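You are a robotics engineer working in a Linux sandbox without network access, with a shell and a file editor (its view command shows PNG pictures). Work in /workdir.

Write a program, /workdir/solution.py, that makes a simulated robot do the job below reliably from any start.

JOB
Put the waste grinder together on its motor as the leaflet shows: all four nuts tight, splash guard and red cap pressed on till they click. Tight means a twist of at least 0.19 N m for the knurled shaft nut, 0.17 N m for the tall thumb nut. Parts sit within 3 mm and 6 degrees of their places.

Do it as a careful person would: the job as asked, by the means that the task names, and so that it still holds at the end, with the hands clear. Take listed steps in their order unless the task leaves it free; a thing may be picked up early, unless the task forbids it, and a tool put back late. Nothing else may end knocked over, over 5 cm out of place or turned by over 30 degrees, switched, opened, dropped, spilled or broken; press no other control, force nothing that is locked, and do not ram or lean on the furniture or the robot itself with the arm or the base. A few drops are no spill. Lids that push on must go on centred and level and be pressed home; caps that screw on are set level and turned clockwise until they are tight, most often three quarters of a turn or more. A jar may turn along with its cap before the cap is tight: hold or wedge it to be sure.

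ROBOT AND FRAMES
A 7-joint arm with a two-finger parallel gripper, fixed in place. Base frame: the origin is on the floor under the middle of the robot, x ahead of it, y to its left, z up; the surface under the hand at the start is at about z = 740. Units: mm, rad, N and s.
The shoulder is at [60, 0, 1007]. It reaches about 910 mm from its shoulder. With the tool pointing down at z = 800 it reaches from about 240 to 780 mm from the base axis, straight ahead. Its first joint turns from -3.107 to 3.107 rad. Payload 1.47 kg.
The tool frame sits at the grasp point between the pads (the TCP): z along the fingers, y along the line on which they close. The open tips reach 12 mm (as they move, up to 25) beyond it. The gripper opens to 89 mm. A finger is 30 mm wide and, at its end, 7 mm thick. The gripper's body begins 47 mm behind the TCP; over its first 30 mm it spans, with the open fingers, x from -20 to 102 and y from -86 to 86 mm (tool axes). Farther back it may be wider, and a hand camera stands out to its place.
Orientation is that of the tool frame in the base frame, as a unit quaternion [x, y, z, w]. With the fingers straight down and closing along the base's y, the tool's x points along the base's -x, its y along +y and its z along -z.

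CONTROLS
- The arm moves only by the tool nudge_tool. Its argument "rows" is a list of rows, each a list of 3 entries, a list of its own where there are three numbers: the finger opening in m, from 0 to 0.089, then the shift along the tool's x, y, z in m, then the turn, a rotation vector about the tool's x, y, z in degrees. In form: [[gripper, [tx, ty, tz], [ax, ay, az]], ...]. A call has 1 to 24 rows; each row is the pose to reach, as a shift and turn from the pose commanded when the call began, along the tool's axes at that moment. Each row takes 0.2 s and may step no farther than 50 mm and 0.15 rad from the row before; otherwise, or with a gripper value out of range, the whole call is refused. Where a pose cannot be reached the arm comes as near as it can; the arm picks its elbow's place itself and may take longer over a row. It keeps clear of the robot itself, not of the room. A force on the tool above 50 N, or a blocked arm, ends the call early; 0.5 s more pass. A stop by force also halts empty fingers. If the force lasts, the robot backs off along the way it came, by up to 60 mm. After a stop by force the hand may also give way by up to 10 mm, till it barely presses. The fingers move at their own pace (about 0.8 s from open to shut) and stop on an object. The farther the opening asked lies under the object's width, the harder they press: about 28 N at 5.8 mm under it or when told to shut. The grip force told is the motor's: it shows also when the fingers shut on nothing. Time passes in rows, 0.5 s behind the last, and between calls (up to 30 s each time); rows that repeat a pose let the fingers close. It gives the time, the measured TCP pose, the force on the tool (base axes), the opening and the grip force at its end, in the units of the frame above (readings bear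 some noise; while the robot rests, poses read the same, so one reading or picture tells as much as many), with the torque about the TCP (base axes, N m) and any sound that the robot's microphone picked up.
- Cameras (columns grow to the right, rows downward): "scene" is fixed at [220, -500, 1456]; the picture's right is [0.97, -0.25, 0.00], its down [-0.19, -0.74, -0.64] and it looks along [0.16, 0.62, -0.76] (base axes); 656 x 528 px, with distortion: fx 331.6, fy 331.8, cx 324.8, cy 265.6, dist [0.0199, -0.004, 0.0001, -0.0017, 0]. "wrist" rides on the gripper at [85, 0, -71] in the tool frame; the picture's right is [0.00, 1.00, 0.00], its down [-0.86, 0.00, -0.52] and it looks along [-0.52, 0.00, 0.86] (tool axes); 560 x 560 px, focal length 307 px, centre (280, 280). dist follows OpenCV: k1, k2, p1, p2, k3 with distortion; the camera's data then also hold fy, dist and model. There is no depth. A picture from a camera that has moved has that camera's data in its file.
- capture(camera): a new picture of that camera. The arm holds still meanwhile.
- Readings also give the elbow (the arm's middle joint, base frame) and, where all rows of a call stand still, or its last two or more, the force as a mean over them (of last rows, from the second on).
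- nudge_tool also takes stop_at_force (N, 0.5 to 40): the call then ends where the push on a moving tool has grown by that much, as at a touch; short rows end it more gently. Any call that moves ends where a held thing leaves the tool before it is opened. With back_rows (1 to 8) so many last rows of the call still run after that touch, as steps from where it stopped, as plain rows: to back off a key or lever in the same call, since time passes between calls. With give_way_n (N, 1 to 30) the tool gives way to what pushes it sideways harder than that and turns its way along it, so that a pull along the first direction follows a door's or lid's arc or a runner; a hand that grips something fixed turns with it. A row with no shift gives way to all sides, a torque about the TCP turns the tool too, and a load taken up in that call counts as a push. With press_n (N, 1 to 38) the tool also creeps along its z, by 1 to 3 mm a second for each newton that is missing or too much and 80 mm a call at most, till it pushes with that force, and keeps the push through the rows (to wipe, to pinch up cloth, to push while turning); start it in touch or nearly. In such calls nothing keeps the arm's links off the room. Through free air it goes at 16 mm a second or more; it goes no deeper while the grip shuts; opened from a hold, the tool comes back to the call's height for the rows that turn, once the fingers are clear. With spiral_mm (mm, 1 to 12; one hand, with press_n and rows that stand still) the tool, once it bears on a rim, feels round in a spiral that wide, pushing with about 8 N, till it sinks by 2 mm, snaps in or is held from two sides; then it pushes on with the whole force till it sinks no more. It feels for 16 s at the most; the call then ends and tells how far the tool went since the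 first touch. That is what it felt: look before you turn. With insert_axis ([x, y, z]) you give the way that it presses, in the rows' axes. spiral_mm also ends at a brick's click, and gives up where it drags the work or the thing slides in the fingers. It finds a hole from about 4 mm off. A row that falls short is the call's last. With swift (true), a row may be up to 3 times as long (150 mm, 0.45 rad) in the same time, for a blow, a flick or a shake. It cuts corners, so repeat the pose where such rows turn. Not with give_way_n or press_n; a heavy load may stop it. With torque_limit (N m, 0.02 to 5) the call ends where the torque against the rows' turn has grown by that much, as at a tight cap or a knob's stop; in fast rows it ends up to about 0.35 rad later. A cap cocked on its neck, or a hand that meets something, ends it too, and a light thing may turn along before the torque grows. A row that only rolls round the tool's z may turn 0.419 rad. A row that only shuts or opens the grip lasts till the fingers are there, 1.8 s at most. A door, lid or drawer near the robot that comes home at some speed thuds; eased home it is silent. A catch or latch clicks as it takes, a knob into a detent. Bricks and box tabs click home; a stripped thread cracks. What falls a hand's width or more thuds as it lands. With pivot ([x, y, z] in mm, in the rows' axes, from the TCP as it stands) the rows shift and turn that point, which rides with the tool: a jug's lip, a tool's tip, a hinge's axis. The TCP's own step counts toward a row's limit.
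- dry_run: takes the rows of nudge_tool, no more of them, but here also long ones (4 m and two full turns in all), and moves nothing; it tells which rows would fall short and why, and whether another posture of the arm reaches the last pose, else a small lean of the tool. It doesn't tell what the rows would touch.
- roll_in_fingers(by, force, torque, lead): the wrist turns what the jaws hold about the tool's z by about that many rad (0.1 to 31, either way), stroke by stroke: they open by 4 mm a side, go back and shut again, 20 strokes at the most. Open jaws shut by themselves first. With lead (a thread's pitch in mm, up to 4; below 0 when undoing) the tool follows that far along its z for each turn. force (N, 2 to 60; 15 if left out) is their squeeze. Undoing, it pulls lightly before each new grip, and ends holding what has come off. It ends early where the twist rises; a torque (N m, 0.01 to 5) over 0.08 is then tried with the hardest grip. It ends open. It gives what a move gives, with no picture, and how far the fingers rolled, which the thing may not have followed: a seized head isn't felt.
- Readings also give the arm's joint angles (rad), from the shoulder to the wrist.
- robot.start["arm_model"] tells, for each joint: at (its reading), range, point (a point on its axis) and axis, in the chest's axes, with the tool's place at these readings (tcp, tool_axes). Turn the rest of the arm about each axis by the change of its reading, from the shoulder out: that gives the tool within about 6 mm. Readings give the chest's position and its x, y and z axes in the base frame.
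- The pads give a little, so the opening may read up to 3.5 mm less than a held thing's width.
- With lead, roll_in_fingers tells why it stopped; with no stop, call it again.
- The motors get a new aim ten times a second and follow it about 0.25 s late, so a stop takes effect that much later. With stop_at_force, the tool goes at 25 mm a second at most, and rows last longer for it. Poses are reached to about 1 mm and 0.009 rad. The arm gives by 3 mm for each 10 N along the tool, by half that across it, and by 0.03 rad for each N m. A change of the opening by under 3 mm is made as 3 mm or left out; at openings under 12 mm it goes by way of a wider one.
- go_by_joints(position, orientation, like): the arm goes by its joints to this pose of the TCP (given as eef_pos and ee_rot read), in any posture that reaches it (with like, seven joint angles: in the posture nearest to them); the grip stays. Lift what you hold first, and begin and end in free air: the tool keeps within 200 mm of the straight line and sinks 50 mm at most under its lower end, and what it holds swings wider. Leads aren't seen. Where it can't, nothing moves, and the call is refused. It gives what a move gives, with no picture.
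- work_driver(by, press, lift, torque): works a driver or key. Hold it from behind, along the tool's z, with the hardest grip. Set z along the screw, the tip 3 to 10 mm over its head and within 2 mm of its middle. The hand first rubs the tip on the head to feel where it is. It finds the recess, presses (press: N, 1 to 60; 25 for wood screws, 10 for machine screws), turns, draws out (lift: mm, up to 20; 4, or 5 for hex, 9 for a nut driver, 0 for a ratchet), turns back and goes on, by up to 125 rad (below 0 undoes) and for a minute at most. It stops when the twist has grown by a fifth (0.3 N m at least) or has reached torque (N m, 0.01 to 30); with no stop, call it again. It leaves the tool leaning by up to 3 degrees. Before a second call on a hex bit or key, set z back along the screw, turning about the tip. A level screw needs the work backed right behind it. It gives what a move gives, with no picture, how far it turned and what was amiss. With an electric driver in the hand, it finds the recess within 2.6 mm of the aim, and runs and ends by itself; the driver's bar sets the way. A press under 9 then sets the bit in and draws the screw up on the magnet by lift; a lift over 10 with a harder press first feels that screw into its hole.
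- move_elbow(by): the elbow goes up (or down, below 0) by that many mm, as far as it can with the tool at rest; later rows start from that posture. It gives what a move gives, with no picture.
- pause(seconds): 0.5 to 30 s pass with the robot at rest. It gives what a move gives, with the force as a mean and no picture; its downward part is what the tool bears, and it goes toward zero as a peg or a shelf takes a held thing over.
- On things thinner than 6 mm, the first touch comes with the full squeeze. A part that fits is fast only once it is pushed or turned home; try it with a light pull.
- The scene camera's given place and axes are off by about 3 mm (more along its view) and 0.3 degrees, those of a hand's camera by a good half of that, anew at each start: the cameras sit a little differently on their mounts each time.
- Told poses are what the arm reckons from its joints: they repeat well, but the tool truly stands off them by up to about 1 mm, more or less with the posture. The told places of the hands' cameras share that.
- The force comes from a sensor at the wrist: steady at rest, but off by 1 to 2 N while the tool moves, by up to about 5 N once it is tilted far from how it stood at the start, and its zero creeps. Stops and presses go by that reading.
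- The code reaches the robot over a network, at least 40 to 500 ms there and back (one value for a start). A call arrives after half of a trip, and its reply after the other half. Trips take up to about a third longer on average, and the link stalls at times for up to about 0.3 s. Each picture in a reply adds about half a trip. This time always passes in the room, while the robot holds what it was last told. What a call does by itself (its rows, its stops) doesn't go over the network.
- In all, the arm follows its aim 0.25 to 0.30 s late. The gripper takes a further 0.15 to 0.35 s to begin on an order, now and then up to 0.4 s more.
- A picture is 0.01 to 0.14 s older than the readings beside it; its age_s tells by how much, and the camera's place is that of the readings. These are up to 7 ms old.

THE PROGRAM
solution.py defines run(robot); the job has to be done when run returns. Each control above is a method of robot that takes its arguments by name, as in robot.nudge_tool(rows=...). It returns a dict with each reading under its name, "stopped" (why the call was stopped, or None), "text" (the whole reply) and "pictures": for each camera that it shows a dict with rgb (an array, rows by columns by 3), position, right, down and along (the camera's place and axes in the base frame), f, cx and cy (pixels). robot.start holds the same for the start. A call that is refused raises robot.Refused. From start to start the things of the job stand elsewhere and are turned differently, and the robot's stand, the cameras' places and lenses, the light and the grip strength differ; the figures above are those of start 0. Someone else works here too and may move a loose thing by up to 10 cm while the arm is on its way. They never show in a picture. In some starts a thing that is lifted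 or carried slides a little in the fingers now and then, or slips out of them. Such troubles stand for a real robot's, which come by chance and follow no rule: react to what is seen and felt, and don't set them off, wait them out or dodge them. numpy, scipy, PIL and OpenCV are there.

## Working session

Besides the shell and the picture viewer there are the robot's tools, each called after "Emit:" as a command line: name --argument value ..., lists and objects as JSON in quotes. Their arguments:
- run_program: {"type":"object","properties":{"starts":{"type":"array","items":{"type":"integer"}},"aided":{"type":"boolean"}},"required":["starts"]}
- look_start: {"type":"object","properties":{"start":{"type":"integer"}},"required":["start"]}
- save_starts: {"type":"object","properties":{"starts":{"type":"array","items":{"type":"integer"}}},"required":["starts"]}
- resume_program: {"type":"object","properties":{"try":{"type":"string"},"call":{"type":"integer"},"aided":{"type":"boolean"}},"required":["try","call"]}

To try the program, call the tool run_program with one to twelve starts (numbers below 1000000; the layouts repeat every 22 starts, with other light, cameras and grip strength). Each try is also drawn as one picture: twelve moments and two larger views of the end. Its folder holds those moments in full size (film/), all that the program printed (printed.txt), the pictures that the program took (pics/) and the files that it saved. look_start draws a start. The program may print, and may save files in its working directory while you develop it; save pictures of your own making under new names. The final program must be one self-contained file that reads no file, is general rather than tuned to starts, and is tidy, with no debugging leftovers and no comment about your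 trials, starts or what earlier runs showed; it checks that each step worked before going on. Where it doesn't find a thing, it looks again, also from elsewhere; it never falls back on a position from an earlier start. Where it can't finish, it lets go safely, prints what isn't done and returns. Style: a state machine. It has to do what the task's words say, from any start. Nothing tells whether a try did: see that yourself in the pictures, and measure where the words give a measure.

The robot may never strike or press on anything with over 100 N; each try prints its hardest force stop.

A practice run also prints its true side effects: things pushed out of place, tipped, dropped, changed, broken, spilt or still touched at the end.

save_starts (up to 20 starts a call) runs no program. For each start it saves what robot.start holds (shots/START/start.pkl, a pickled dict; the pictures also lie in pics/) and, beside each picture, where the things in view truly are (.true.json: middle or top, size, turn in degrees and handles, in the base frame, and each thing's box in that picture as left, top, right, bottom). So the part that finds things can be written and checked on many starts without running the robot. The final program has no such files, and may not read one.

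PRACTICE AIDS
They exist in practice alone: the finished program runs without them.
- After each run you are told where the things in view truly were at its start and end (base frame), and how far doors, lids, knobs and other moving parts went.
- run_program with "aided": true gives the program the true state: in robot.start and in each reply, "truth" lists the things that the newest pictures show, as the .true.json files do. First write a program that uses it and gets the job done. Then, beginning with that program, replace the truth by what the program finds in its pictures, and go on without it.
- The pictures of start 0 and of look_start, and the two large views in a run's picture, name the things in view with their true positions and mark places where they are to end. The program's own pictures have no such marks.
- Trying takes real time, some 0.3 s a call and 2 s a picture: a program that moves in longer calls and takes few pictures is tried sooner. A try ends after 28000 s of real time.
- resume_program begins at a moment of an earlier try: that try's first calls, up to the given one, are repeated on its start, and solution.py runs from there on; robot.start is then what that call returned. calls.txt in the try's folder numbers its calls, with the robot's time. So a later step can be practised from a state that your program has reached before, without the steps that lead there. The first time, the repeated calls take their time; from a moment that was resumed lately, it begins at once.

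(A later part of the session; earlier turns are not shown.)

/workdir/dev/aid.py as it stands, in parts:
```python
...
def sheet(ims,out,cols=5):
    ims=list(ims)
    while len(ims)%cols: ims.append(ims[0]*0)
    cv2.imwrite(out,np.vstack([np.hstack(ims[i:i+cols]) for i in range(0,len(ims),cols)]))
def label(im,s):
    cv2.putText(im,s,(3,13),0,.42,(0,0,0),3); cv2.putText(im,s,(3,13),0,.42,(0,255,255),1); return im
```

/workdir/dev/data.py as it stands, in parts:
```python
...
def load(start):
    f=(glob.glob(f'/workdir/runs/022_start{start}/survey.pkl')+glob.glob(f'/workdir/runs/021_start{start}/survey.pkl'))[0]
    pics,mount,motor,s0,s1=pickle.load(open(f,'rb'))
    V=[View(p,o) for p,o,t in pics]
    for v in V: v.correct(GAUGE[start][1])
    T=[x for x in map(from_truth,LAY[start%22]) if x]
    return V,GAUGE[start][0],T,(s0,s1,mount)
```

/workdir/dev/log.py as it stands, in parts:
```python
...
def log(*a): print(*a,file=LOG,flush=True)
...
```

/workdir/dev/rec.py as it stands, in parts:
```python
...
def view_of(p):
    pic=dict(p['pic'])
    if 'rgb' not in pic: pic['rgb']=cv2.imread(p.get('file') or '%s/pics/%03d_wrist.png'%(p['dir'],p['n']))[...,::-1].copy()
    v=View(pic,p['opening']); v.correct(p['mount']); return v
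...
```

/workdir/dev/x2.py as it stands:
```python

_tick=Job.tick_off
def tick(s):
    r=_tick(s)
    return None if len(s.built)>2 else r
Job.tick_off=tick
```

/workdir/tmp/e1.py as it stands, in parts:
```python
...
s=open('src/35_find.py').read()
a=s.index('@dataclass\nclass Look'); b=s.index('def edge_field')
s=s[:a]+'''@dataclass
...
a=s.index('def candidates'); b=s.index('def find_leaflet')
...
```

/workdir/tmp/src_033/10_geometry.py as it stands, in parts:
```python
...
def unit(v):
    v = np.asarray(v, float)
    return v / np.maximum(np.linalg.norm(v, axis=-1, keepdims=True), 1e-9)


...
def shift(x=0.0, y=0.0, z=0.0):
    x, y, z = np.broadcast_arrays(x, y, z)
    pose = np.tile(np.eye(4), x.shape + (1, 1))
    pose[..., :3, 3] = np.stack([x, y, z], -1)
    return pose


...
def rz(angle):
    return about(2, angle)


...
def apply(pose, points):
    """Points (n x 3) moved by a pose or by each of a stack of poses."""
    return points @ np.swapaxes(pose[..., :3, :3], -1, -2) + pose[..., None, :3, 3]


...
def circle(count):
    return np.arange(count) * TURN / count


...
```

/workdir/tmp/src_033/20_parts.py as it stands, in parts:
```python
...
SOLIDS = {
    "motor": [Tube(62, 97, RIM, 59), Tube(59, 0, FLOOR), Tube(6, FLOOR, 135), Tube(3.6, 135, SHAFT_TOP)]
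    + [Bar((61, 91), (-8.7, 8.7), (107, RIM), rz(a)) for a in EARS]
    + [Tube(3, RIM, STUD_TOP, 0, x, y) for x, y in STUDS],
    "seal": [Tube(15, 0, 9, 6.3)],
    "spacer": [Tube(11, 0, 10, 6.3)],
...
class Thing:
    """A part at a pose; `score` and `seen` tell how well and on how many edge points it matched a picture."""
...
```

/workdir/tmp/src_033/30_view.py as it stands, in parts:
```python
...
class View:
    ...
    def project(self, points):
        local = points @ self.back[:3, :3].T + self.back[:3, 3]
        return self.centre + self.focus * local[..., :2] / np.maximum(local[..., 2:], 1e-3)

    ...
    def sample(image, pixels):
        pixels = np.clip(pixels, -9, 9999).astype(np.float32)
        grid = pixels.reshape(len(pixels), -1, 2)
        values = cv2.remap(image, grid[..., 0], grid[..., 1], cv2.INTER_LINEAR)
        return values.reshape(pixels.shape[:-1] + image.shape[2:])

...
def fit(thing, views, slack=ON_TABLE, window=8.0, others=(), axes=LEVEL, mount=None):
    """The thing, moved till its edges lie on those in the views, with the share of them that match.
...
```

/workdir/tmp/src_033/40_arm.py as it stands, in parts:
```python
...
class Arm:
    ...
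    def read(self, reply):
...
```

```bash
cd /workdir && cat src/80*; cat dev/log.py dev/aid.py dev/x4.py dev/ed.py dev/lib.py
```

```text
# ---------------------------------------------------------------- handling a part

NEAR = 35.0
SPIRALS = [3, 5]
PITCH = 1.25


class Fitter(Looker):
    """Takes parts, and seats, screws and presses them."""

    def __init__(self, robot):
        super().__init__(robot)
        self.move = None

    def holding(self):
        return self.arm.squeeze > 2 and -self.move.hold.play < self.arm.opening - self.move.hold.width < 3

    def check_hold(self):
        if not self.holding():
            raise Trouble(f"the {self.move.thing.kind} is not in the fingers")

    def tool_for(self, pose):
        return pose @ inv(self.held.pose)

    def height_over(self, pose):
        return self.carried().pose[2, 3] - pose[2, 3]

    def feel_in(self, width):
        """Presses the part down and feels round with it, till it sinks."""
        down = -self.arm.aim[2, :3]
        self.arm.follow([self.arm.aim] * 2, press_n=12, spiral_mm=width, insert_axis=down.tolist())

    def lower(self, touch, spirals, leeway=2.2):
        """Lowers the part till it bears at a pose, feeling round where it is held up; tells whether it got there.

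        It may bear up to `leeway` early, as it does when it has slid in the fingers.
        """
        rest = self.arm.force[2]
        for _ in range(7):
            before = self.height_over(touch)
            depth = min(before + 5, lowest(self.arm.aim, hand_balls(self.arm.opening)) - TABLE - 1)
            met = self.arm.rise(-depth, stop_at_force=5) or self.arm.force[2] > rest + 2
            self.check_hold()
            stuck = before - self.height_over(touch) < 1
            if self.height_over(touch) < (leeway if stuck else 2.2):
                return bool(met)
            if stuck:
                if not spirals:
                    break
                self.feel_in(spirals[0])
                spirals = spirals[1:]
                self.arm.rise(1)
        return False

    def press(self):
        """Pushes down harder and harder; tells whether the part has clicked."""
        start, clicks, rest = self.arm.aim, self.arm.clicks, self.arm.force[2]
        for depth in np.arange(2, 44, 2):
            blocked = "force" in str(self.arm.follow([shift(z=-depth) @ start]))
            if blocked or self.arm.clicks > clicks or self.arm.force[2] - rest > 35:
                break
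        self.arm.move(shift(z=self.arm.pose[2, 3] - start[2, 3]) @ start)
        return self.arm.clicks > clicks

    def let_go(self):
        """Opens the fingers and rises off the part."""
        self.arm.set_jaw(self.move.hold.width + RELEASE_GAP)
        self.held = None
        self.climb(self.arm.aim, 0, NEAR)


class Wrench:
    """Turns a held nut about its axis, stroke by stroke, and follows it down its thread."""

    def __init__(self, arm, nut, width, step, obstacles):
        self.arm, self.step, self.width, self.gap = arm, step, width, width + RELEASE_GAP
        self.tool, self.centre, self.stride = shift(z=-0.5) @ arm.aim, nut.pose[:3, 3], 0.135
        if tilt_of(self.tool) > math.pi - 0.02:
            self.tool, self.stride = shift(*self.tool[:3, 3]) @ facing(heading_of(self.tool)), 0.39
        self.angle = self.total = 0.0
        self.first, self.last = (self.swing_room(way, obstacles) for way in (-1, 1))
        self.rest_force, self.rest_moment = arm.force, arm.moment

    def swing_room(self, way, obstacles):
        """How far the hand can turn one way round the nut."""
        angles = way * np.linspace(0, 1.35, 11)
        tools = shift(z=[[0], [-self.step.proud]]) @ turned(self.tool, self.centre, angles)
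        joints, _, good = posture(tools)
        good &= (np.abs(joints[..., 6]) < 2.95) & (np.abs(joints - joints[:, :1]).max(-1) < 2)
        good &= clearances(tools, joints, hand_balls(self.gap), obstacles).min(-1) > 0.5
        return angles[max(np.argmin(np.r_[good.all(0), False]) - 1, 2)]

    def pose(self, angle, total):
        return shift(z=-min(PITCH * total / TURN, self.step.proud + 1)) @ turned(self.tool, self.centre, angle)

    def angles_to(self, end):
        return np.linspace(self.angle, end, 1 + math.ceil(abs(end - self.angle) / self.stride + 1e-6))[1:]

    def turn(self, end, **options):
        """Turns the nut till the hand is at an angle; tells whether it was stopped."""
        poses = [self.pose(angle, self.total + angle - self.angle) for angle in self.angles_to(end)]
        stopped = self.arm.follow(poses, **options)
        if stopped:
            end = -heading_of(self.arm.pose @ inv(self.tool))
        self.angle, self.total = end, self.total + end - self.angle
        return bool(stopped)

    def centre_up(self):
        """Shifts the axis of turning toward where the nut pulls the hand."""
        pull = (self.arm.pose - self.arm.aim)[:3, 3] + 0.15 * (self.arm.force - self.rest_force)
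        step = np.clip(0.5 * pull, -1.5, 1.5) * [1, 1, 0]
        self.centre, self.tool = self.centre + step, shift(*step) @ self.tool

    def twist(self):
        """The twist about the nut's axis."""
        lever = (self.arm.pose[:3, 3] - self.centre) / 1000
        return (self.arm.moment - self.rest_moment + np.cross(lever, self.arm.force - self.rest_force))[2]

    def regrip(self, end):
        """Takes the nut anew, with the hand at an angle."""
        self.arm.follow([self.pose(self.angle, self.total)], jaw=self.gap)
        self.arm.follow([self.pose(angle, self.total) for angle in self.angles_to(end)])
        self.angle, self.rest_force, self.rest_moment = end, self.arm.force, self.arm.moment
        self.arm.set_jaw(0)
        if abs(self.arm.opening - self.width) > 4:
            raise Trouble(f"the {self.step.kind} has come off")
        self.centre_up()

    def tighten(self):
        """Turns in small steps till the nut is well tight or the fingers slip on it; returns the twist."""
        self.regrip(self.first)
        twists = [0.0]
        while self.angle < self.last and twists[-1] < self.step.twist + 0.1 and min(twists[-8:]) < self.step.twist:
            self.turn(self.angle + 0.05)
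            twists.append(self.twist())
        return twists[-1]

    def run_home(self):
        """Screws the nut down and tells whether it has become tight; if not, it screws the nut off again."""
        self.arm.move(self.tool)
        thread, snags = self.step.proud / PITCH * TURN, 0
        while self.total < thread + 3 * TURN and snags < 4:
            if not self.turn(self.last, torque_limit=0.13):
                self.centre_up()
            elif self.total > 0.7 * thread and self.tighten() > self.step.twist:
                return True
            else:
                snags += 1
            self.regrip(self.first)
        for _ in range(math.ceil((min(self.total, thread + TURN) + 1) / (self.last - self.first))):
            self.regrip(self.last)
            self.turn(self.first)
        return False


# ---------------------------------------------------------------- the job

PATIENCE = 20


class Job(Fitter):
    """The state machine: each state returns the next one."""

    def __init__(self, robot):
        super().__init__(robot)
        self.todo, self.tries, self.mishaps = list(LEAFLET), 0, []
        self.located = self.surveyed = False

    def run(self):
        state = self.find_motor
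        while state:
            try:
                state = state()
            except (Trouble, self.arm.robot.Refused) as trouble:
                print(f"Trouble: {trouble}")
                self.tries += 1
                state = self.recover if self.tries <= PATIENCE else self.give_up

    def base(self, step):
        """The thing that the step's part goes on."""
        return next((thing for thing in self.built + self.loose if thing.kind == step.on), None)

    def find_motor(self):
        self.lift()
        home = self.draw_in()
        for turn in (0, 0.5, -0.5):
            if self.spot_motor(turned(home, SHOULDER, turn)) and self.measure_motor():
                if self.bench is None:
                    self.bench, self.room = self.motor.pose, [Thing("room", self.motor.pose)]
                self.located = True
                return self.survey
        raise Trouble("the motor is not to be seen")

    def survey(self):
        views = []
        for _ in range(2):
            views += self.look_round()
            if self.gone(self.motor, views):
                self.located = False
                raise Trouble("the motor is not where it was")
            if len(self.room) == 1:
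                leaflet = find_leaflet(views, self.bench)
                self.room += [leaflet, Thing("easel", leaflet.pose)]
            self.refresh(views, (self.bench @ shift(30, -30))[:3, 3], 440)
            if not any(map(self.lacking, STOCK)):
                break
        self.surveyed = True
        return self.plan

    def plan(self):
        if not self.todo:
            return self.finish
        self.tries += 1
        if self.tries > PATIENCE:
            return self.give_up
        if not self.surveyed and any(map(self.lacking, STOCK)):
            return self.survey
        step = self.todo[0]
        things = [thing for thing in self.loose if thing.kind == step.kind]
        upright = [thing for thing in things if not thing.lying and not thing.inverted]
        self.move = (cheapest(self.way_aside(thing) for thing in self.loose if thing.leaning)
                     or cheapest(self.way_to(thing, step) for thing in upright)
                     or cheapest(self.way_to(thing, STAND_UP) for thing in things if thing.reclining)
                     or cheapest(map(self.way_aside, things))
                     or cheapest(self.way_aside(other) for thing in things for other in self.crowding(thing)))
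        if not self.move:
            self.loose, self.mishaps = [thing for thing in self.loose if thing not in things], []
            raise Trouble(f"no way to take the {step.kind}" if things else f"no {step.kind} is to be seen")
        return self.size_up if self.move.step is STAND_UP else self.approach

    def way_to(self, thing, step):
        """A move to one of the step's seats that is free."""
        base, others = self.base(step), self.others(thing)
        seats = [seat for seat in (base.pose @ step.seats if base else ())
                 if all(apart(seat, other.pose) > 8 for other in others if other.kind == thing.kind)]
        return plan_move(thing, step, np.array(seats), others, self.mishaps) if seats else None

    def way_aside(self, thing, without=None):
        """A move to a roomy place on the table, where the part can be taken as its step needs."""
        step = next(step for step in self.todo if step.kind == thing.kind)
        base = self.base(step) or self.motor
        heading = outward(thing.pose[:3, 3]) + math.pi if thing.kind in ROUND else heading_of(base.pose @ step.seats[0])
        others = [other for other in self.others(thing) if other is not without]
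        goals, extras = free_places(thing, self.bench, others, heading)
        return plan_move(thing, Step(thing.kind, "table", goals, 20), goals, others, self.mishaps, extras)

    def crowding(self, thing):
        """The parts but for which the thing could be taken, or else those right beside it."""
        gaps = {other: other.distance(thing.skin).min() for other in self.loose
                if other is not thing and other.kind != "holder"}
        return ([other for other in gaps if gaps[other] < 80 and self.way_aside(thing, other)]
                or [other for other in gaps if gaps[other] < 25])

    def size_up(self):
        """Measures the holder from above, since the hand won't see it well with a nut held upright."""
        holder = self.base(STAND_UP)
        tool = drawn_in(shift(*holder.pose[:2, 3], TABLE + 110) @ facing(outward(holder.pose[:3, 3])))
        self.climb(tool, self.arrive(tool, 0), 0)
        self.move.goal = self.follow_base(holder, self.arm.picture()) @ self.move.goal
        return self.approach

    def approach(self):
        move, arm = self.move, self.arm
        arm.set_jaw(move.hold.width + move.hold.gap)
        height = self.arrive(move.tool, NEAR, move.hold.slant)
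        views = [arm.picture()]
        self.surveyed = False
        if not self.refresh(views, move.thing.bounds[0], 160):
            return self.plan
        if self.climb(move.tool, height, NEAR, stop_at_force=8):
            raise Trouble(f"something is in the way over the {move.thing.kind}")
        views.append(arm.picture())
        seen = self.recognise(move.thing, views)
        if seen.score < GONE or np.linalg.norm(seen.bounds[0] - move.thing.bounds[0]) > 12:
            self.loose.remove(move.thing)
            return self.plan
        off, move.tool = moved_by(move.thing, seen), seen.pose @ inv(move.thing.pose) @ move.tool
        move.thing.pose = seen.pose
        return self.grip if off < 5 else self.plan

    def grip(self):
        move, arm = self.move, self.arm
        self.climb(move.tool, NEAR, 15, stop_at_force=6) or arm.move(move.tool, stop_at_force=6)
        if arm.pose[2, 3] > move.tool[2, 3] + 2:
            raise Trouble(f"the fingers met something by the {move.thing.kind}")
        arm.set_jaw(move.hold.shut)
        self.check_hold()
        self.loose.remove(move.thing)
        pose = inv(arm.pose) @ move.thing.pose
        pose[1, 3] = (inv(move.tool) @ move.thing.pose)[1, 3]
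        self.held = Thing(move.thing.kind, pose)
        self.strays = [Thing(move.thing.kind, shift(z=move.step.proud) @ move.goal)] * (move.step.on != "table")
        self.handled.add(move.thing.kind)
        return self.carry

    def carry(self):
        move, arm = self.move, self.arm
        tool = self.tool_for(move.goal)
        height = self.convey(tool, move.step.drop)
        self.check_hold()
        if self.climb(tool, height, move.step.drop, stop_at_force=8):
            raise Trouble(f"the {move.thing.kind} met something on its way down")
        return self.align

    def align(self):
        move, arm = self.move, self.arm
        if self.base(move.step):
            move.goal = self.follow_base(self.base(move.step), arm.picture()) @ move.goal
        arm.move(shift(z=move.step.drop) @ self.tool_for(move.goal))
        self.check_hold()
        return self.seat

    def seat(self):
        step, clicks = self.move.step, self.arm.clicks
        spirals = [] if step.on == "table" else SPIRALS
        seated = self.lower(shift(z=step.proud) @ self.move.goal, spirals, 2.2 if step.twist else 6.5)
        if step.clicks and self.arm.clicks > clicks:
            return self.release
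        if spirals and not seated:
            raise Trouble(f"the {step.kind} does not go onto its seat")
        return self.screw if step.twist else self.push if step.clicks else self.release

    def screw(self):
        move = self.move
        if not Wrench(self.arm, self.carried(), move.hold.width, move.step, self.obstacles).run_home():
            raise Trouble(f"the {move.thing.kind} does not get tight")
        return self.release

    def push(self):
        move, arm = self.move, self.arm
        if move.hold.aside:
            self.let_go()
            lid = Thing(move.thing.kind, move.goal)
            tools = grips(lid, GUARD_PRESS, circle(24), [0], LEANS)
            tool = tools[effort(tools, GUARD_PRESS.width, self.obstacles, 15).argmin()]
            arm.set_jaw(GUARD_PRESS.width)
            self.climb(tool, self.arrive(tool, 15), 10)
            arm.move(shift(z=-3) @ tool, stop_at_force=5)
        if not self.press():
            raise Trouble(f"the {move.thing.kind} does not click")
        return self.release

    def release(self):
        if self.held:
            self.let_go()
        else:
            self.arm.rise(NEAR)
        if self.move.thing.overturned:
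            self.move = None
            return self.survey
        return self.tick_off if self.move.step.twist or self.move.step.clicks else self.check

    def check(self):
        """Looks at a part that was left to rest; if it is askew, it will be set again."""
        part = Thing(self.move.thing.kind, self.move.goal)
        seen = self.inspect(part)
        if seen.score < GONE:
            raise Trouble(f"the {part.kind} is not where it was put")
        askew = part.kind not in ROUND and abs(wrap(seen.heading - part.heading)) > 0.07
        if self.move.step is self.todo[0] and not (askew and self.tries < PATIENCE / 2):
            return self.tick_off
        self.loose.append(seen)
        self.move, self.strays = None, []
        return self.plan

    def tick_off(self):
        self.built.append(Thing(self.todo.pop(0).kind, self.move.goal))
        self.move, self.strays, self.mishaps, self.tries = None, [], [], 0
        return self.plan

    def recover(self):
        if self.held and self.holding():
            self.mishaps.append(self.tool_for(self.move.goal))
            self.put_back()
        elif self.move:
            self.mishaps.append(self.move.tool)
        self.held = self.move = None
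        if self.arm.squeeze > 2:
            self.arm.set_jaw(self.arm.opening + RELEASE_GAP)
        return self.survey if self.located else self.find_motor

    def put_back(self):
        """Sets the held part down where it was taken."""
        thing = self.move.thing
        tool = self.tool_for(thing.pose)
        self.climb(tool, self.arrive(tool, 20, self.move.hold.slant), 20, stop_at_force=8)
        self.arm.move(shift(z=3) @ tool, stop_at_force=5)
        self.lower(thing.pose, SPIRALS if thing.skin[:, 2].min() > TABLE + 5 else [])
        self.let_go()
        self.loose.append(thing)

    def give_up(self):
        for way in (self.recover, self.set_down, self.lift):
            try:
                way()
            except (Trouble, self.arm.robot.Refused) as trouble:
                print(f"Trouble: {trouble}")
        print("Not done: " + ", ".join(step.kind for step in self.todo))

    def set_down(self):
        """Lets a part that is still held down onto whatever is under it."""
        if self.held:
            self.arm.rise(TABLE - self.carried().skin[:, 2].min() - 3, stop_at_force=4)
            self.let_go()

    def finish(self):
        self.lift()
        print("The grinder is together.")


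def run(robot):
    Job(robot).run()

# ---- dev logging (never in the final file)
import pickle,time,traceback
np.set_printoptions(precision=2,suppress=True,linewidth=200)
LOG=open('log.txt','w'); DEV=dict(n=0,truth=[],ims=[],job=None,view=None,t=0,pics=[])
def log(*a): print(*a,file=LOG,flush=True)
def U(P): return (untwist(P)*[1,1,1,57.3,57.3,57.3]).round(1)
SKIP=('hardest press of base, trunk or arm so far','stops so far','t','eef_pos','ee_rot','contact_force','moment','opening','grasp_force','joint angles','elbow','chest position','chest axes','mean force','joints allow a turn about the tool\'s z of')
_read=Arm.read
def read(s,r):
    _read(s,r); DEV['t']=r['t']
    ex=[l for l in r['text'].splitlines() if l.split(':')[0] not in SKIP and 'truth' not in l[:8] and not l.startswith('picture') and 'as much as was asked' not in l]
    if ex: log('      >',DEV['n'],' | '.join(ex)[:230].replace('the commanded pose is now the measured one',''))
    DEV['n']+=1
    if DEV['n']>1300: raise SystemExit('cap')
    DEV['last']=r
    DEV.setdefault('trace',[]).append((DEV['n']-1,r['t'],s.pose,getattr(s,'aim',s.pose),s.force,s.moment,s.opening,s.squeeze,s.joints))
Arm.read=read
_pic=Arm.picture
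def pic(s):
    r=s.robot.capture(camera='wrist'); v=View(r['pictures']['wrist'],s.opening); v.correct(s.mount); DEV['view']=v; j=DEV['job']; DEV['n']+=1; DEV['last']=r; DEV['truth']=r.get('truth') or []
    DEV['pics'].append(dict(n=DEV['n']-1,state=DEV.get('state'),pic={k:x for k,x in DEV['last']['pictures']['wrist'].items() if k!='rgb'},opening=s.opening,tool=s.pose,mount=s.mount.copy(),truth=DEV['last'].get('truth'),
        things=[(t.kind,t.pose.copy(),w) for w,L in(('loose',j.loose),('built',j.built),('room',j.room)) for t in L],held=j.held and (j.held.kind,j.held.pose.copy()),target=j.move and (j.move.thing.kind,j.move.thing.pose.copy(),j.move.goal.copy(),j.move.step.on)))
    return v
Arm.picture=pic
def terr(t):
    """believed minus true, by the box middle"""
    c=[x for x in DEV['truth'] if NAMES.get(x['name'])==t.kind]
    if not c: return ''
    sk=apply(inv(t.pose),t.skin); mid=apply(t.pose,(sk.max(0)+sk.min(0))[None]/2)[0]
    x=min(c,key=lambda x:np.linalg.norm(mid-x['centre'])); e=mid-x['centre']
    return 'ERR[%.1f %.1f %.1f]'%tuple(e)+(' tilt%d'%x['tilt'] if x.get('tilt') else '')+(' yaw%.1f'%math.degrees(wrap(2*(heading_of(t.pose)-heading_of(from_truth(x).pose)))/2) if t.kind in('lug','plate','hopper','holder','motor') else '')
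_fit=fit
def fit(thing,views,*a,**k):
    f=_fit(thing,views,*a,**k); DEV.setdefault('fits',[]).append((thing,f)); return f
def show(things,txt,**k):
    DEV['ims'].append(label(drawn(DEV['view'],things,others=things,N=200,**k),'%d %s'%(DEV['n']-1,txt)))
def wrapstate(name):
    f=getattr(Job,name)
    def g(s):
        DEV['job']=s; DEV['state']=name; DEV['fits']=[]; n=DEV['n0']=DEV['n']; t0=time.process_time(); a=s.arm; m=s.move; h0=s.held and s.held.pose.copy()
        try: nx=f(s)
        except Exception as e:
            log('%4d %-8s TROUBLE %r open %.1f sq %.1f F'%(n,name,e,a.opening,a.squeeze),a.force); 
            if name in('align','check','grip'): show([x[1] for x in DEV['fits'][-2:]],'TROUBLE')
            raise
        F=DEV['fits']; o=[]
        if name=='find_motor': o=['%.2f'%max(x[1].score for x in F[-9:]),U(s.bench),U(a.mount),terr(s.built[0])]
        if name=='survey': o=[' '.join('%s%d%s'%(t.kind[:3],100*t.score,'L'*t.leaning) for t in s.loose),'lack',[k for k in STOCK if s.lacking(k)]]
        if name=='plan' and nx.__name__ in('approach','size_up'): m=s.move; o=['==',m.thing.kind,'->',m.step.on,'cost %.1f lean %d'%(m.cost,math.degrees(math.asin(m.tool[2,0]))),'j7 %.1f'%posture(m.tool)[0][6],'h%d'%m.hold.cost if m.hold.cost else '']
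        if name=='approach':
            G=[x for x in F if x[1].kind==m.thing.kind]; b=max(G[-4:] if m.thing.lying or m.thing.kind=='lug' else G[-2:] if m.thing.kind in('plate','hopper') else G[-1:],key=lambda x:x[1].score,default=None)
            if b: o=['%.2f/%d off %.1f'%(b[1].score,b[1].seen,moved_by(*b)),terr(b[1]),'top',' '.join('%s%d'%(x[1].kind[:3],100*x[1].score) for x in F if x[1].score<.4 and x[1].seen)[:60]]; show([b[1]],'pre %.2f'%b[1].score)
        if name=='size_up': b=max((x[1] for x in F),key=lambda x:x.score); o=['%.2f/%d'%(b.score,b.seen),U(inv(F[0][0].pose)@b.pose)[[0,1,5]],terr(b)]; show([b],'holder')
        if name=='grip': o=['open %.1f sq %.1f'%(a.opening,a.squeeze),]
        if name=='align':
            o=[terr(Thing(s.held.kind,DEV['pics'][-1]['tool']@s.held.pose))] if F else []
            if F: 
                p0=[p for k,p,w in DEV['pics'][-1]['things'] if k==m.step.on][0]
                b=max((x[1] for x in F),key=lambda x:x.score); o+=['| base %.2f/%d'%(b.score,b.seen),U(inv(p0)@b.pose)[[0,1,5]],terr(b)]
                show([Thing(s.held.kind,DEV['pics'][-1]['tool']@s.held.pose),b],'align')
        if name=='seat': o=['n%d'%(DEV['n']-n),'over %.1f'%(s.height_over(m.goal)-m.step.proud),'dxy',U(inv(m.goal)@s.carried().pose)[:2],'F',a.force]
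        if name=='check': f1=max((x[1] for x in F),key=lambda x:x.score); o=['%.2f/%d'%(f1.score,f1.seen),U(inv(m.goal)@f1.pose)[[0,1,5]],terr(Thing(f1.kind,m.goal))]; show([f1],'check',size=110)
        if name not in('release','carry','screw','push') and not(name=='plan' and not o): log('%4d %-8s'%(n,name),*o,'' if nx is None or name not in('approach',) or nx.__name__=='grip' else 'REPLAN','(%.0fs)'%(time.process_time()-t0) if time.process_time()-t0>4 else '')
        return nx
    g.__name__=name; setattr(Job,name,g)
for name in 'find_motor survey plan size_up approach grip carry align seat screw push release check recover give_up finish'.split(): wrapstate(name)
_tight=Wrench.tighten
def tighten(s):
    n=len(DEV['trace']); r=_tight(s); log('     tighten %.2f turns %.2f range %.1f %.1f'%(r,s.total/TURN,s.first,s.last),'Mz',np.array([x[5][2] for x in DEV['trace'][n+1:]])[:22],'F',s.arm.force,'maxF %.0f'%max(np.hypot(*x[4][:2]) for x in DEV['trace'] if x[0]>DEV['n0'])); return r
Wrench.tighten=tighten
_press=Fitter.press
def press(s):
    n=len(DEV['trace']); r=_press(s); log('     press',r,'Fz',np.array([x[4][2] for x in DEV['trace'][n:]]).round(),'z',np.array([x[2][2,3]-DEV['trace'][n-1][2][2,3] for x in DEV['trace'][n:]]).round(1)); return r
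Fitter.press=press
class Spy:
    def __init__(s,r): s.r=r
    def __getattr__(s,k):
        f=getattr(s.r,k)
        if k not in('go_by_joints','move_elbow','nudge_tool'): return f
        def g(**a):
            try: r=f(**a)
            except s.r.Refused as e: log('      > REFUSED',DEV['n'],k,str(e)[:40]); raise
            if k=='move_elbow': log('      > elbow',DEV['n'],DEV['trace'][-1][8][1:3],np.array(r['joint angles'])[1:3])
            elif k=='go_by_joints' and np.abs(np.array(r['joint angles'])-a['like']).max()>.3: log('      > POSTURE',DEV['n'],np.array(a['like']),np.array(r['joint angles']))
            return r
        return g
_run=run
def run(robot):
    log('BEGIN',time.strftime('%H:%M:%S'))
    try: _run(Spy(robot))
    except Exception: log(traceback.format_exc()); raise
    finally:
        log('END',time.strftime('%H:%M:%S'),'calls',DEV['n'],'t',DEV['t'],'cpu %.0f'%time.process_time())
        if DEV['ims']: sheet(DEV['ims'],'sheet.png',8)
        pickle.dump((DEV['pics'],DEV['trace']),open('rec.pkl','wb'))

NAMES={'grinder motor':'motor','shaft seal':'seal','shaft spacer':'spacer','spinning plate':'plate','swivel lug':'lug','knurled shaft nut':'shaft nut','grind ring':'ring','grinder hopper':'hopper','tall thumb nut':'thumb nut','splash guard':'guard','inlet cap':'cap','nut holder':'holder'}
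def from_truth(t):
    k=NAMES.get(t['name'])
    if not k: return None
    yaw=math.radians(t['yaw']); P=shift(t['centre'][0],t['centre'][1],t['foot_top_z'][0] if k!='thumb nut' else t['centre'][2])
    if k=='motor': P=P@rz(yaw+TURN/4)@shift(-14.5)
    elif k=='hopper': P=P@rz(yaw+TURN/4)@shift(-7.5)
    elif k=='lug': P=P@rz(yaw)@shift(-4.5)
    elif k=='thumb nut': P=P@rz(yaw)@ry(math.radians(t['tilt']))@shift(0,0,-26.8)
    else: P=P@rz(yaw)
    return Thing(k,P)
def drawn(view,things,size=None,N=280,others=(),focus=None):
    uv=[view.project(apply(t.pose,view.edges_of(t,[o for o in others if o is not t])[0])) for t in things]
    allp=np.vstack(uv+[np.zeros((0,2))])
    if size=='all' or not len(allp): c=np.array([280,280]);h=280
    else: c=(allp.max(0)+allp.min(0))/2; h=size or (allp.max(0)-allp.min(0)).max()/2+12
    s=N/2/h; A=np.array([[s,0,N/2-c[0]*s],[0,s,N/2-c[1]*s]])
    im=cv2.warpAffine(view.rgb[...,::-1].copy(),A,(N,N),flags=cv2.INTER_CUBIC); im=(255*(im/255.)**.7).astype(np.uint8)
    for k,U in enumerate(uv):
        for p in U: cv2.circle(im,tuple(map(int,(A@[*p,1])*16)),10,[(0,255,0),(255,0,255),(0,255,255),(255,255,0)][k%4],-1,cv2.LINE_AA,4)
    return im
def sheet(ims,out,cols=5):
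    ims=list(ims)
    while len(ims)%cols: ims.append(ims[0]*0)
    cv2.imwrite(out,np.vstack([np.hstack(ims[i:i+cols]) for i in range(0,len(ims),cols)]))
def label(im,s):
    cv2.putText(im,s,(3,13),0,.42,(0,0,0),3); cv2.putText(im,s,(3,13),0,.42,(0,255,255),1); return im

# ---- dev: overturn parts on purpose, then right them
class Odd(Thing):
    overturned=True
    @property
    def inverted(s): return not s.lying
_rests=rests_for; _ways=ways_to_hold
def rests_for(t):
    if not isinstance(t,Odd): return _rests(t)
    short=np.radians(t.short); return shift(z=6+3*(t.kind=='spacer'))@[tipped(t.kind,t.want-a) for a in short],8*short
def ways_to_hold(t,th):
    W=_ways(t,th)
    if isinstance(t,Odd): return [(replace(h,bite=b),a,c,np.radians([30,-30,38,-38,46,-46])) for h,a,c,_ in W for b in {min(7,(h.level if not t.lying else 7)-1.5)}]
    return W
import os
MESS=[('seal',90,[0,6]),('shaft nut',90,[0,12]),('shaft nut',180,[0,15,25]),('cap',90,[0,15])] if os.getcwd().endswith('start88') else []
_plan=Job.plan; ST=dict(k=0,put=[],n=0)
def mess_plan(s):
    ST['n']+=1
    while ST['k']<len(MESS):
        kind,want,short=MESS[ST['k']]; ms=[]
        for t in [t for t in s.loose if t.kind==kind]:
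            o=Odd(kind,t.pose); o.want=math.radians(want); o.short=short; s.loose[s.loose.index(t)]=o
            m=s.way_aside(o); s.loose[s.loose.index(o)]=t
            if m: m.thing=t; ms.append(m)
        s.move=cheapest(ms)
        if s.move: log('MESS',kind,want,'cost %.1f tilt %.0f'%(s.move.cost,math.degrees(tilt_of(s.move.goal)))); s.tries=0; return s.approach
        log('MESS no way',kind); ST['k']+=1
    if ST['put']:
        s.loose=[t for t in s.loose if t not in ST['put']]; ST['put']=[]; return s.survey
    return _plan(s)
Job.plan=mess_plan
_release=Job.release
def release(s):
    if ST['k']>=len(MESS): return _release(s)
    s.let_go(); kind,want,_=MESS[ST['k']]; ST['k']+=1; g=s.move.goal
    c=Thing(kind,g).bounds[0]; t=Thing(kind,shift(*c[:2],TABLE)@rz(math.atan2(g[1,2],g[0,2]))@tipped(kind,math.radians(want)))
    s.loose.append(t); ST['put'].append(t); s.move=None
    if ST['k']<len(MESS) and MESS[ST['k']][0]==kind:
        s.loose.remove(t); return s.survey
    return s.plan
Job.release=release
def sub(f,a,b,n=1):
    import glob
    f=glob.glob('/workdir/src/'+f+'*')[0] if f[0].isdigit() else f
    s=open(f).read(); assert s.count(a)>=1,(f,a); open(f,'w').write(s.replace(a,b) if n==0 else s.replace(a,b,n))
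import glob,pickle,sys,time
exec(''.join(open(f).read() for f in sorted(glob.glob('/workdir/src/*.py'))))
exec(open('/workdir/dev/aid.py').read())
np.set_printoptions(precision=2,suppress=True,linewidth=170)
LAY=pickle.load(open('/workdir/tmp/lay.pkl','rb'))
exec(open('/workdir/dev/rec.py').read())
```

```bash
cd /workdir && grep -n "two sides\|spiral\|felt\|sank\|sunk" runs/03[13]_*/log.txt | cut -c1-260 | head -30; cat tmp/x9.py; cat tmp/x2.py; cat dev/rec.py
```

```text
runs/031_start61/log.txt:164:      > 782 the tool went since the first touch: [0.1, -0.9, -11.4] | heard: snap | stopped in row 2: it sank and bears again, or is held from two sides; 
runs/031_start66/log.txt:127:      > 653 the tool went since the first touch: [1.0, -3.8, -14.2] | stopped in row 2: it sank and bears again, or is held from two sides; 
runs/031_start66/log.txt:151:      > 799 the tool went since the first touch: [-0.5, -1.1, -11.7] | heard: snap | stopped in row 2: it sank and bears again, or is held from two sides; 
runs/031_start71/log.txt:137:      > 731 the tool went since the first touch: [2.7, 0.5, -10.2] | stopped in row 2: it sank and bears again, or is held from two sides; 
runs/031_start84/log.txt:136:      > 742 the tool went since the first touch: [-0.2, -0.6, -11.4] | heard: snap | stopped in row 2: it sank and bears again, or is held from two sides; 
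runs/031_start85/log.txt:123:      > 705 the tool went since the first touch: [-0.2, 0.4, -1.0] | heard: snap | stopped in row 2: it sank and bears again, or is held from two sides; 
runs/033_start103/log.txt:125:      > 684 the tool went since the first touch: [-1.3, 0.6, -8.4] | stopped in row 2: it sank and bears again, or is held from two sides; 
runs/033_start103/log.txt:141:      > 813 the tool went since the first touch: [-0.1, -0.4, -1.0] | heard: snap | stopped in row 2: it sank and bears again, or is held from two sides; 
runs/033_start104/log.txt:72:      > 272 the tool went since the first touch: [-1.2, -0.4, -21.1] | stopped in row 2: it sank and bears again, or is held from two sides; 
runs/033_start104/log.txt:126:      > 589 the tool went since the first touch: [-0.6, -0.8, -0.3] | stopped in row 2: it sank and bears again, or is held from two sides; 
runs/033_start104/log.txt:142:      > 718 the tool went since the first touch: [0.8, -0.4, -11.5] | heard: snap | stopped in row 2: it sank and bears again, or is held from two sides; 
runs/033_start88/log.txt:114:      > 577 the tool went since the first touch: [-2.7, 2.0, -1.4] | stopped in row 2: it sank and bears again, or is held from two sides; 
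runs/033_start88/log.txt:131:      > 692 the tool went since the first touch: [-3.5, 2.2, -10.1] | stopped in row 2: it sank and bears again, or is held from two sides; 
runs/033_start88/log.txt:153:      > 897 the tool went since the first touch: [0.1, -0.6, -11.4] | heard: snap | stopped in row 2: it sank and bears again, or is held from two sides; 
runs/033_start94/log.txt:115:      > 697 the tool went since the first touch: [0.2, -0.2, -1.0] | heard: snap | stopped in row 2: it sank and bears again, or is held from two sides; 
runs/033_start96/log.txt:115:      > 727 the tool went since the first touch: [0.1, -0.9, -11.3] | heard: snap | stopped in row 2: it sank and bears again, or is held from two sides; 
runs/033_start97/log.txt:117:      > 727 the tool went since the first touch: [0.9, 0.3, -11.5] | heard: snap | stopped in row 2: it sank and bears again, or is held from two sides; 
runs/033_start99/log.txt:18:      > 76 the tool went since the first touch: [-1.0, -1.5, -21.9] | stopped in row 2: it sank and bears again, or is held from two sides; 
runs/033_start99/log.txt:113:      > 544 the tool went since the first touch: [-1.6, -0.3, 0.3] | stopped in row 2: it sank and bears again, or is held from two sides; 
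exec(open('/workdir/dev/lib.py').read())
D=pickle.load(open('tmp/tops.pkl','rb')); ims=[]
for kind in ('seal','spacer','shaft nut','lug'):
    L=[d for d in D if d[2]==kind]; inv_=[d for d in L if d[3]]; L=inv_[:3]+[d for d in L if not d[3]][::3][:10-len(inv_[:3])]
    for r,n,k,tilt,pose,p in L:
        v=view_of(p); tube=SOLIDS[k][0]; s=np.linspace(-1,1,150)*(tube.bore+3.5); c=(pose@shift(z=tube.high))[:3,3]; a=math.atan2(*(v.eye-c)[1::-1])
        G=np.stack(np.broadcast_arrays(s[:,None],s[None],0),-1).reshape(-1,3); px=v.project(apply(shift(*c)@rz(a),G)).reshape(150,150,2)
        im=cv2.remap(v.rgb[...,::-1].copy(),px[...,0].astype('f4'),px[...,1].astype('f4'),cv2.INTER_CUBIC).astype(float); im=(255*np.clip(im/np.percentile(im,99),0,1)**.7).astype(np.uint8)
        ims.append(label(im,'%s %d a%d'%(r[9:],tilt,math.degrees(math.acos(unit(v.eye-c)[2])))))
    while len(ims)%10: ims.append(ims[0]*0)
sheet(ims,'tmp/a.png',10)
# offline: redo a recorded survey with the present code, and plan
A=1; exec(open('/workdir/tmp/v2.py').read())
def job_at(P,n,handled):
    p=P[n]; j=Job.__new__(Job); j.arm=FakeArm(); j.held=j.move=None; j.slant=False; j.tries=0; j.mishaps=[]; j.surveyed=True; j.strays=[]; j.handled=set(handled)
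    j.loose,j.built,j.room=([Thing(k,Q.copy()) for k,Q,w in p['things'] if w==W] for W in('loose','built','room'))
    j.bench=j.room[0].pose; j.todo=list(LEAFLET)[len(j.built)-1:]
    return j
def truths(P,ns):
    T={}
    for n in ns:
        for t in P[n]['truth'] or []:
            if t['name'] in NAMES: T[(t['name'],round(t['centre'][0]/6),round(t['centre'][1]/6))]=t
    return list(T.values())
if __name__=='__main__' and len(sys.argv)>1 and ':' in sys.argv[1]:
  for arg in sys.argv[1:]:
    r,n=arg.split(':'); n=int(n); P,_=rec(r); ns=[k for k in P if k>=n and P[k]['state']=='survey'][:9]; V=[view_of(P[k]) for k in ns]
    j=job_at(P,ns[0],STOCK); old=list(j.loose); t0=time.time(); j.refresh(V,(j.bench@shift(30,-30))[:3,3],440)
    print(arg,'lack',[k for k in STOCK if j.lacking(k)],'%.0fs'%(time.time()-t0))
    for t in j.loose:
        if t not in old: print('   new',t.kind,'%.2f/%d'%(t.score,t.seen),mid(t),'tilt %.0f'%math.degrees(tilt_of(t.pose)))
    for t in truths(P,ns):
        if 'thumb' in t['name']: print('   true',t['centre'],t.get('tilt'))
    for k in range(6):
        t0=time.time()
        try: nx=j.plan()
        except Trouble as e: print('   !!',e); break
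        m=j.move
        if not m: break
        end=m.goal@inv(m.thing.pose)@m.tool
        print('   plan',m.thing.kind,mid(m.thing),'->',m.step.on,'cost %.1f w %.0f'%(m.cost,m.hold.width),'lean %.0f -> %.0f'%(math.degrees(math.asin(m.tool[2,0])),math.degrees(math.asin(end[2,0]))),'tilt %.0f'%math.degrees(tilt_of(m.goal)),'%.0fs'%(time.time()-t0))
        j.loose.remove(m.thing); part=Thing(m.thing.kind,m.goal)
        if m.thing.inverted: part.pose=shift(*mid(part)[:2],TABLE)@rz(part.heading)@LYING
        if m.step is j.todo[0]: j.built.append(part); j.todo.pop(0)
        else: j.loose.append(part)
        if j.todo[0].kind=='guard': break
import json,os
def rec(run):
    d=glob.glob(f'/workdir/runs/{run}*/rec.pkl')[0]; P,T=pickle.load(open(d,'rb'))
    files=sorted(glob.glob(d[:-8]+'/pics/*_wrist.json'),key=lambda f:int(os.path.basename(f).split('_')[0]))[1:]
    for p in P: p['dir']=d[:-8]
    if len(files)==len(P):
        for p,f in zip(P,files): p['file']=f[:-4]+'png'
    else: print('files',len(files),'pics',len(P))
    return {p['n']:p for p in P},{x[0]:x for x in T}
def view_of(p):
    pic=dict(p['pic'])
    if 'rgb' not in pic: pic['rgb']=cv2.imread(p.get('file') or '%s/pics/%03d_wrist.png'%(p['dir'],p['n']))[...,::-1].copy()
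    v=View(pic,p['opening']); v.correct(p['mount']); return v
def things_of(p): return [Thing(k,P) for k,P,w in p['things']]
```

```bash
cd /workdir && grep -n -B6 -A22 "two sides" runs/033_start99/log.txt | cut -c1-230 | head -70
```

```text
12-  60 grip     open 21.6 sq 28.1  
13-      > elbow 67 [ 0.62 -0.33] [ 0.62 -0.33]
14-      > 67 out of reach, approached as far as the arm can: row 1
15-      > elbow 69 [ 0.62 -0.35] [ 0.61 -0.35]
16-      > 69 out of reach, approached as far as the arm can: row 1
17-  72 align    ERR[0.1 0.2 -0.2] | base 0.63/561 [0.  0.1 0. ] ERR[1.3 0.6 -0.0] yaw0.0  
18:      > 76 the tool went since the first touch: [-1.0, -1.5, -21.9] | stopped in row 2: it sank and bears again, or is held from two sides; 
19-  74 seat     n5 over -0.1 dxy [ 1.  -0.8] F [-0.4  0.1  0.4]  
20-  81 check    0.83/60 [-0.1 -0.2 -0. ] ERR[1.9 0.1 -0.0]  
21-  82 plan     == plate -> motor cost 4.8 lean 0 j7 0.7   
22-  82 approach 0.78/314 off 0.0 ERR[2.1 -0.0 0.2] yaw-0.1 top   
23-  88 grip     open 25.2 sq 27.9  
24-      > elbow 96 [0.79 0.36] [0.79 0.36]
25-      > 96 out of reach, approached as far as the arm can: row 1
26-  99 align    ERR[0.6 1.9 -0.1] yaw-0.2 | base 0.59/375 [0.2 0.2 0.1] ERR[1.3 0.8 -0.0] yaw0.1  
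27- 101 seat     n1 over -0.1 dxy [ 0.7 -0.1] F [-0.5  1.1 -1.7]  
28- 104 check    0.76/302 [-0.2 -0.4 -0.2] ERR[0.7 1.2 0.2] yaw-0.1  
29- 105 plan     == lug -> plate cost 8.9 lean 0 j7 1.4   
30- 105 approach 0.73/87 off 0.6 ERR[1.2 0.1 -0.5] yaw0.9 top   
31- 111 grip     open 16.1 sq 27.4  
32-      > elbow 118 [0.71 0.39] [0.68 0.17]
33-      > 118 out of reach, approached as far as the arm can: row 1
34-      > elbow 121 [0.84 0.46] [0.81 0.21]
35-      > 121 out of reach, approached as far as the arm can: row 1
36- 123 align    ERR[1.1 -0.3 0.2] yaw1.6 | base 0.68/190 [-0.1 -0.1 -0.2] ERR[0.8 1.2 0.2] yaw-0.3  
37- 125 seat     n1 over -1.2 dxy [ 0.3 -0.1] F [-0.1  0.1  1.3]  
38- 128 check    0.71/74 [-0.4 -0.6 -1.6] ERR[0.4 0.2 0.5] yaw1.7  
39- 129 plan     == lug -> plate cost 9.1 lean 0 j7 -1.6   
40- 129 approach 0.74/78 off 1.2 ERR[0.0 1.0 -0.5] yaw0.2 top   
--
107- 527 grip     open 24.8 sq 28.3  
108-      > elbow 535 [0.76 0.39] [0.76 0.38]
109-      > 535 out of reach, approached as far as the arm can: row 1
110-      > elbow 537 [0.86 0.4 ] [0.86 0.4 ]
111-      > 537 out of reach, approached as far as the arm can: row 1
112- 540 align    ERR[0.7 1.0 6.6] tilt1 | base 0.62/203 [ 2.  -1.8 -1.5] ERR[1.4 0.9 0.0] yaw-0.1  
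113:      > 544 the tool went since the first touch: [-1.6, -0.3, 0.3] | stopped in row 2: it sank and bears again, or is held from two sides; 
114-      > 547 the tool went since the first touch: [-0.6, 2.4, 2.2] | stopped in row 2: the held thing left the tool; 
115- 542 seat     TROUBLE Trouble('the thumb nut is not in the fingers') open 0.0 sq 17.7 F [-0.3  0.9  1.3]
116- 550 recover   
117- 551 survey   gua71 hol73 cap79 thu73 thu61 lack []  (6s)
118- 570 plan     == thumb nut -> motor cost 3.6 lean 0 j7 -1.5   
119- 570 approach 0.61/92 off 0.8 ERR[0.4 0.4 0.3] top thu30  
120- 575 grip     open 24.8 sq 28.1  
121-      > 578 stopped in row 4: the arm was blocked; 
122- 578 carry    TROUBLE Trouble('stopped while lifting: stopped in row 4: the arm was blocked; the commanded pose is now the measured one') open 24.8 sq 27.7 F [ -0.2   1.9 -16.2]
123-      > 579 stopped in row 4: the held thing left the tool; 
124- 579 recover  TROUBLE Trouble('stopped while lifting: stopped in row 4: the held thing left the tool; the commanded pose is now the measured one') open 0.0 sq 17.8 F [ 0.   0.9 -0.1]
125- 580 recover   
126- 581 survey   gua71 hol73 cap79 thu73 lack ['thumb nut']  (14s)
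127- 617 plan     == thumb nut -> table cost -0.7 lean 0 j7 -0.8 h6  (5s)
128- 617 approach 0.74/194 off 1.3 ERR[1.2 0.9 0.6] tilt82 top thu32 thu39 thu34 thu34 thu28 thu29 thu13 thu13 thu27 thu21   
129- 622 grip     open 55.2 sq 28.1  
130- 631 align     
131- 632 seat     n1 over 0.3 dxy [-0.3  0.4] F [-0.3  0.8  0.9]  
132- 635 check    0.81/86 [-0.1  0.1 -0. ] ERR[0.4 -0.0 0.6] tilt82  
133- 636 survey   gua71 hol73 cap79 thu81 lack ['thumb nut']  (15s)
134- 673 plan     == thumb nut -> holder cost 8.4 lean -8 j7 2.7   
135- 673 size_up  0.70/222 [-0.  0. -0.] ERR[1.5 0.6 -0.1] yaw0.3  
```

```bash
cd /workdir && cat > tmp/y1.py <<'E'
exec(open('/workdir/dev/lib.py').read())
D=pickle.load(open('tmp/tops.pkl','rb')); ims=[]
L=[d for d in D if d[2]=='lug']; print(len(L),[(d[0],d[1],d[3]) for d in L if d[3]])
L=[d for d in L if d[3]]+[d for d in L if not d[3]][::4]
for r,n,k,tilt,pose,p in L[:30]:
    v=view_of(p); tube=SOLIDS[k][0]; s=np.linspace(-1,1,150)*(tube.bore+5); c=(pose@shift(z=tube.high))[:3,3]; a=math.atan2(*(v.eye-c)[1::-1])
    G=np.stack(np.broadcast_arrays(s[:,None],s[None],0),-1).reshape(-1,3); px=v.project(apply(shift(*c)@rz(a),G)).reshape(150,150,2)
    im=cv2.remap(v.rgb[...,::-1].copy(),px[...,0].astype('f4'),px[...,1].astype('f4'),cv2.INTER_CUBIC).astype(float); im=(255*np.clip(im/np.percentile(im,99),0,1)**.7).astype(np.uint8)
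    ims.append(label(im,'%s %d a%d d%d'%(r[9:],tilt,math.degrees(math.acos(unit(v.eye-c)[2])),np.linalg.norm(v.eye-c))))
sheet(ims,'tmp/a.png',10)
E
python tmp/y1.py
```

```text
92 [('031_start87', 183, 180)]
```

View /workdir/tmp/a.png

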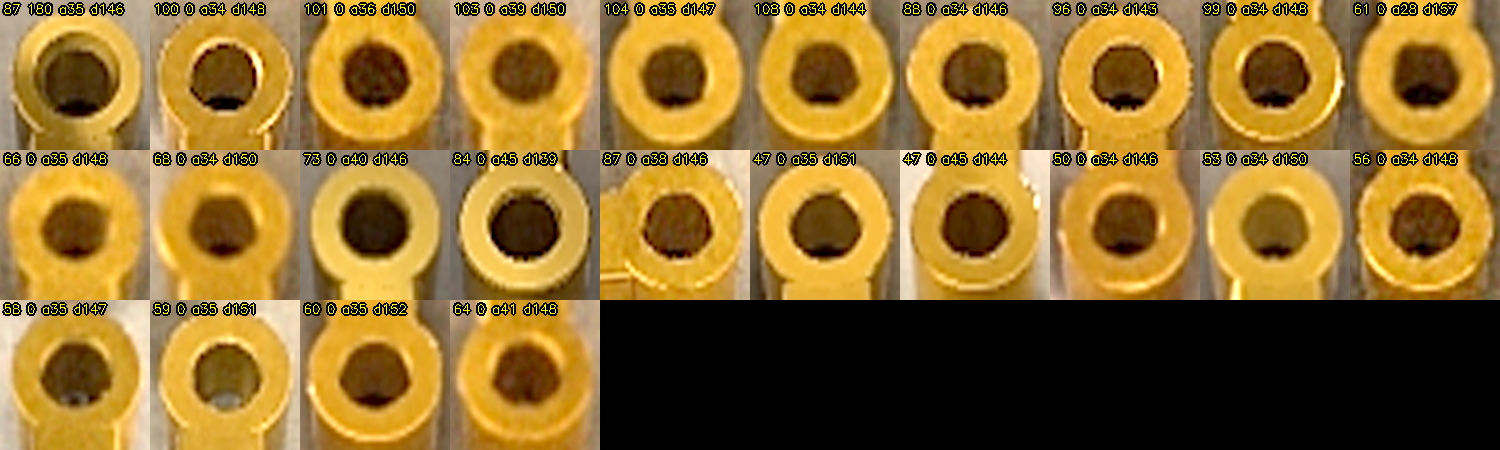

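```bash
cd /workdir && cat > tmp/y2.py <<'E'
exec(open('/workdir/dev/lib.py').read())
D=pickle.load(open('tmp/tops.pkl','rb')); R=[]
def ring(r,z,n=24): return np.c_[r*np.cos(circle(n)),r*np.sin(circle(n)),np.full(n,z)]
for kind,rs in (('lug',(4.6,4.8,5.0,6.6)),('shaft nut',(4.4,4.7,5,8))):
  R=[]
  for r,n,k,tilt,pose,p in [d for d in D if d[2]==kind]:
    v=view_of(p); h=SOLIDS[k][0].high
    t=fit(Thing(k,pose),[v],window=2); pose=t.pose
    G=[np.log(v.sample(v.smooth,v.project(apply(pose,ring(x,h)))).mean(1)+3) for x in rs]
    R.append([tilt]+[np.mean(np.abs(g-G[-1])) for g in G[:-1]]+[np.median(np.abs(g-G[-1])) for g in G[:-1]]+[np.mean(g-G[-1]) for g in G[:-1]])
  R=np.array(R); print(kind); print(R[R[:,0]>0]); print(np.percentile(R[R[:,0]==0],[0,5,50,90,97,100],axis=0))
E
python tmp/y2.py; grep -l "tilt180\|tilt179" runs/0[23]*/log.txt
```

```text
lug
[[180.     0.86   0.68   0.51   0.65   0.48   0.37  -0.86  -0.68  -0.51]]
[[ 0.    0.06  0.04  0.02  0.05  0.02  0.01 -0.26 -0.13 -0.08]
 [ 0.    0.08  0.04  0.03  0.06  0.03  0.02 -0.21 -0.11 -0.05]
 [ 0.    0.12  0.07  0.05  0.1   0.06  0.04 -0.07 -0.02  0.  ]
 [ 0.    0.18  0.11  0.07  0.17  0.1   0.06  0.01  0.03  0.04]
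 [ 0.    0.25  0.13  0.09  0.23  0.12  0.07  0.03  0.05  0.06]
 [ 0.    0.26  0.24  0.21  0.27  0.15  0.11  0.12  0.11  0.08]]
shaft nut
[[180.     1.07   0.79   0.56   0.96   0.78   0.56  -1.07  -0.79  -0.56]
 [180.     1.08   0.76   0.54   1.02   0.76   0.59  -1.08  -0.76  -0.54]
 [180.     1.34   1.07   0.74   1.3    1.05   0.77  -1.34  -1.07  -0.74]
 [180.     1.     0.76   0.56   0.9    0.81   0.63  -1.    -0.74  -0.49]
 [180.     1.29   1.02   0.7    1.24   0.98   0.72  -1.29  -1.02  -0.7 ]
 [180.     0.79   0.6    0.41   0.62   0.36   0.29  -0.77  -0.57  -0.39]
 [180.     0.97   0.68   0.47   0.89   0.66   0.49  -0.97  -0.68  -0.45]
 [180.     0.57   0.49   0.37   0.43   0.41   0.3   -0.57  -0.47  -0.35]]
[[ 0.    0.25  0.13  0.04  0.24  0.1   0.03 -0.94 -0.45 -0.17]
 [ 0.    0.32  0.14  0.06  0.27  0.12  0.05 -0.8  -0.39 -0.16]
 [ 0.    0.45  0.23  0.11  0.44  0.22  0.09 -0.45 -0.22 -0.07]
 [ 0.    0.68  0.35  0.14  0.69  0.34  0.13 -0.3  -0.11 -0.01]
 [ 0.    0.85  0.41  0.17  0.82  0.38  0.14 -0.26 -0.09  0.01]
 [ 0.    0.94  0.45  0.17  0.88  0.41  0.17 -0.22 -0.09  0.02]]
runs/027_start64/log.txt
runs/031_start87/log.txt
runs/032_start22/log.txt
runs/032_start25/log.txt
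runs/032_start30/log.txt
runs/033_start100/log.txt
runs/033_start67/log.txt
runs/033_start88/log.txt
```

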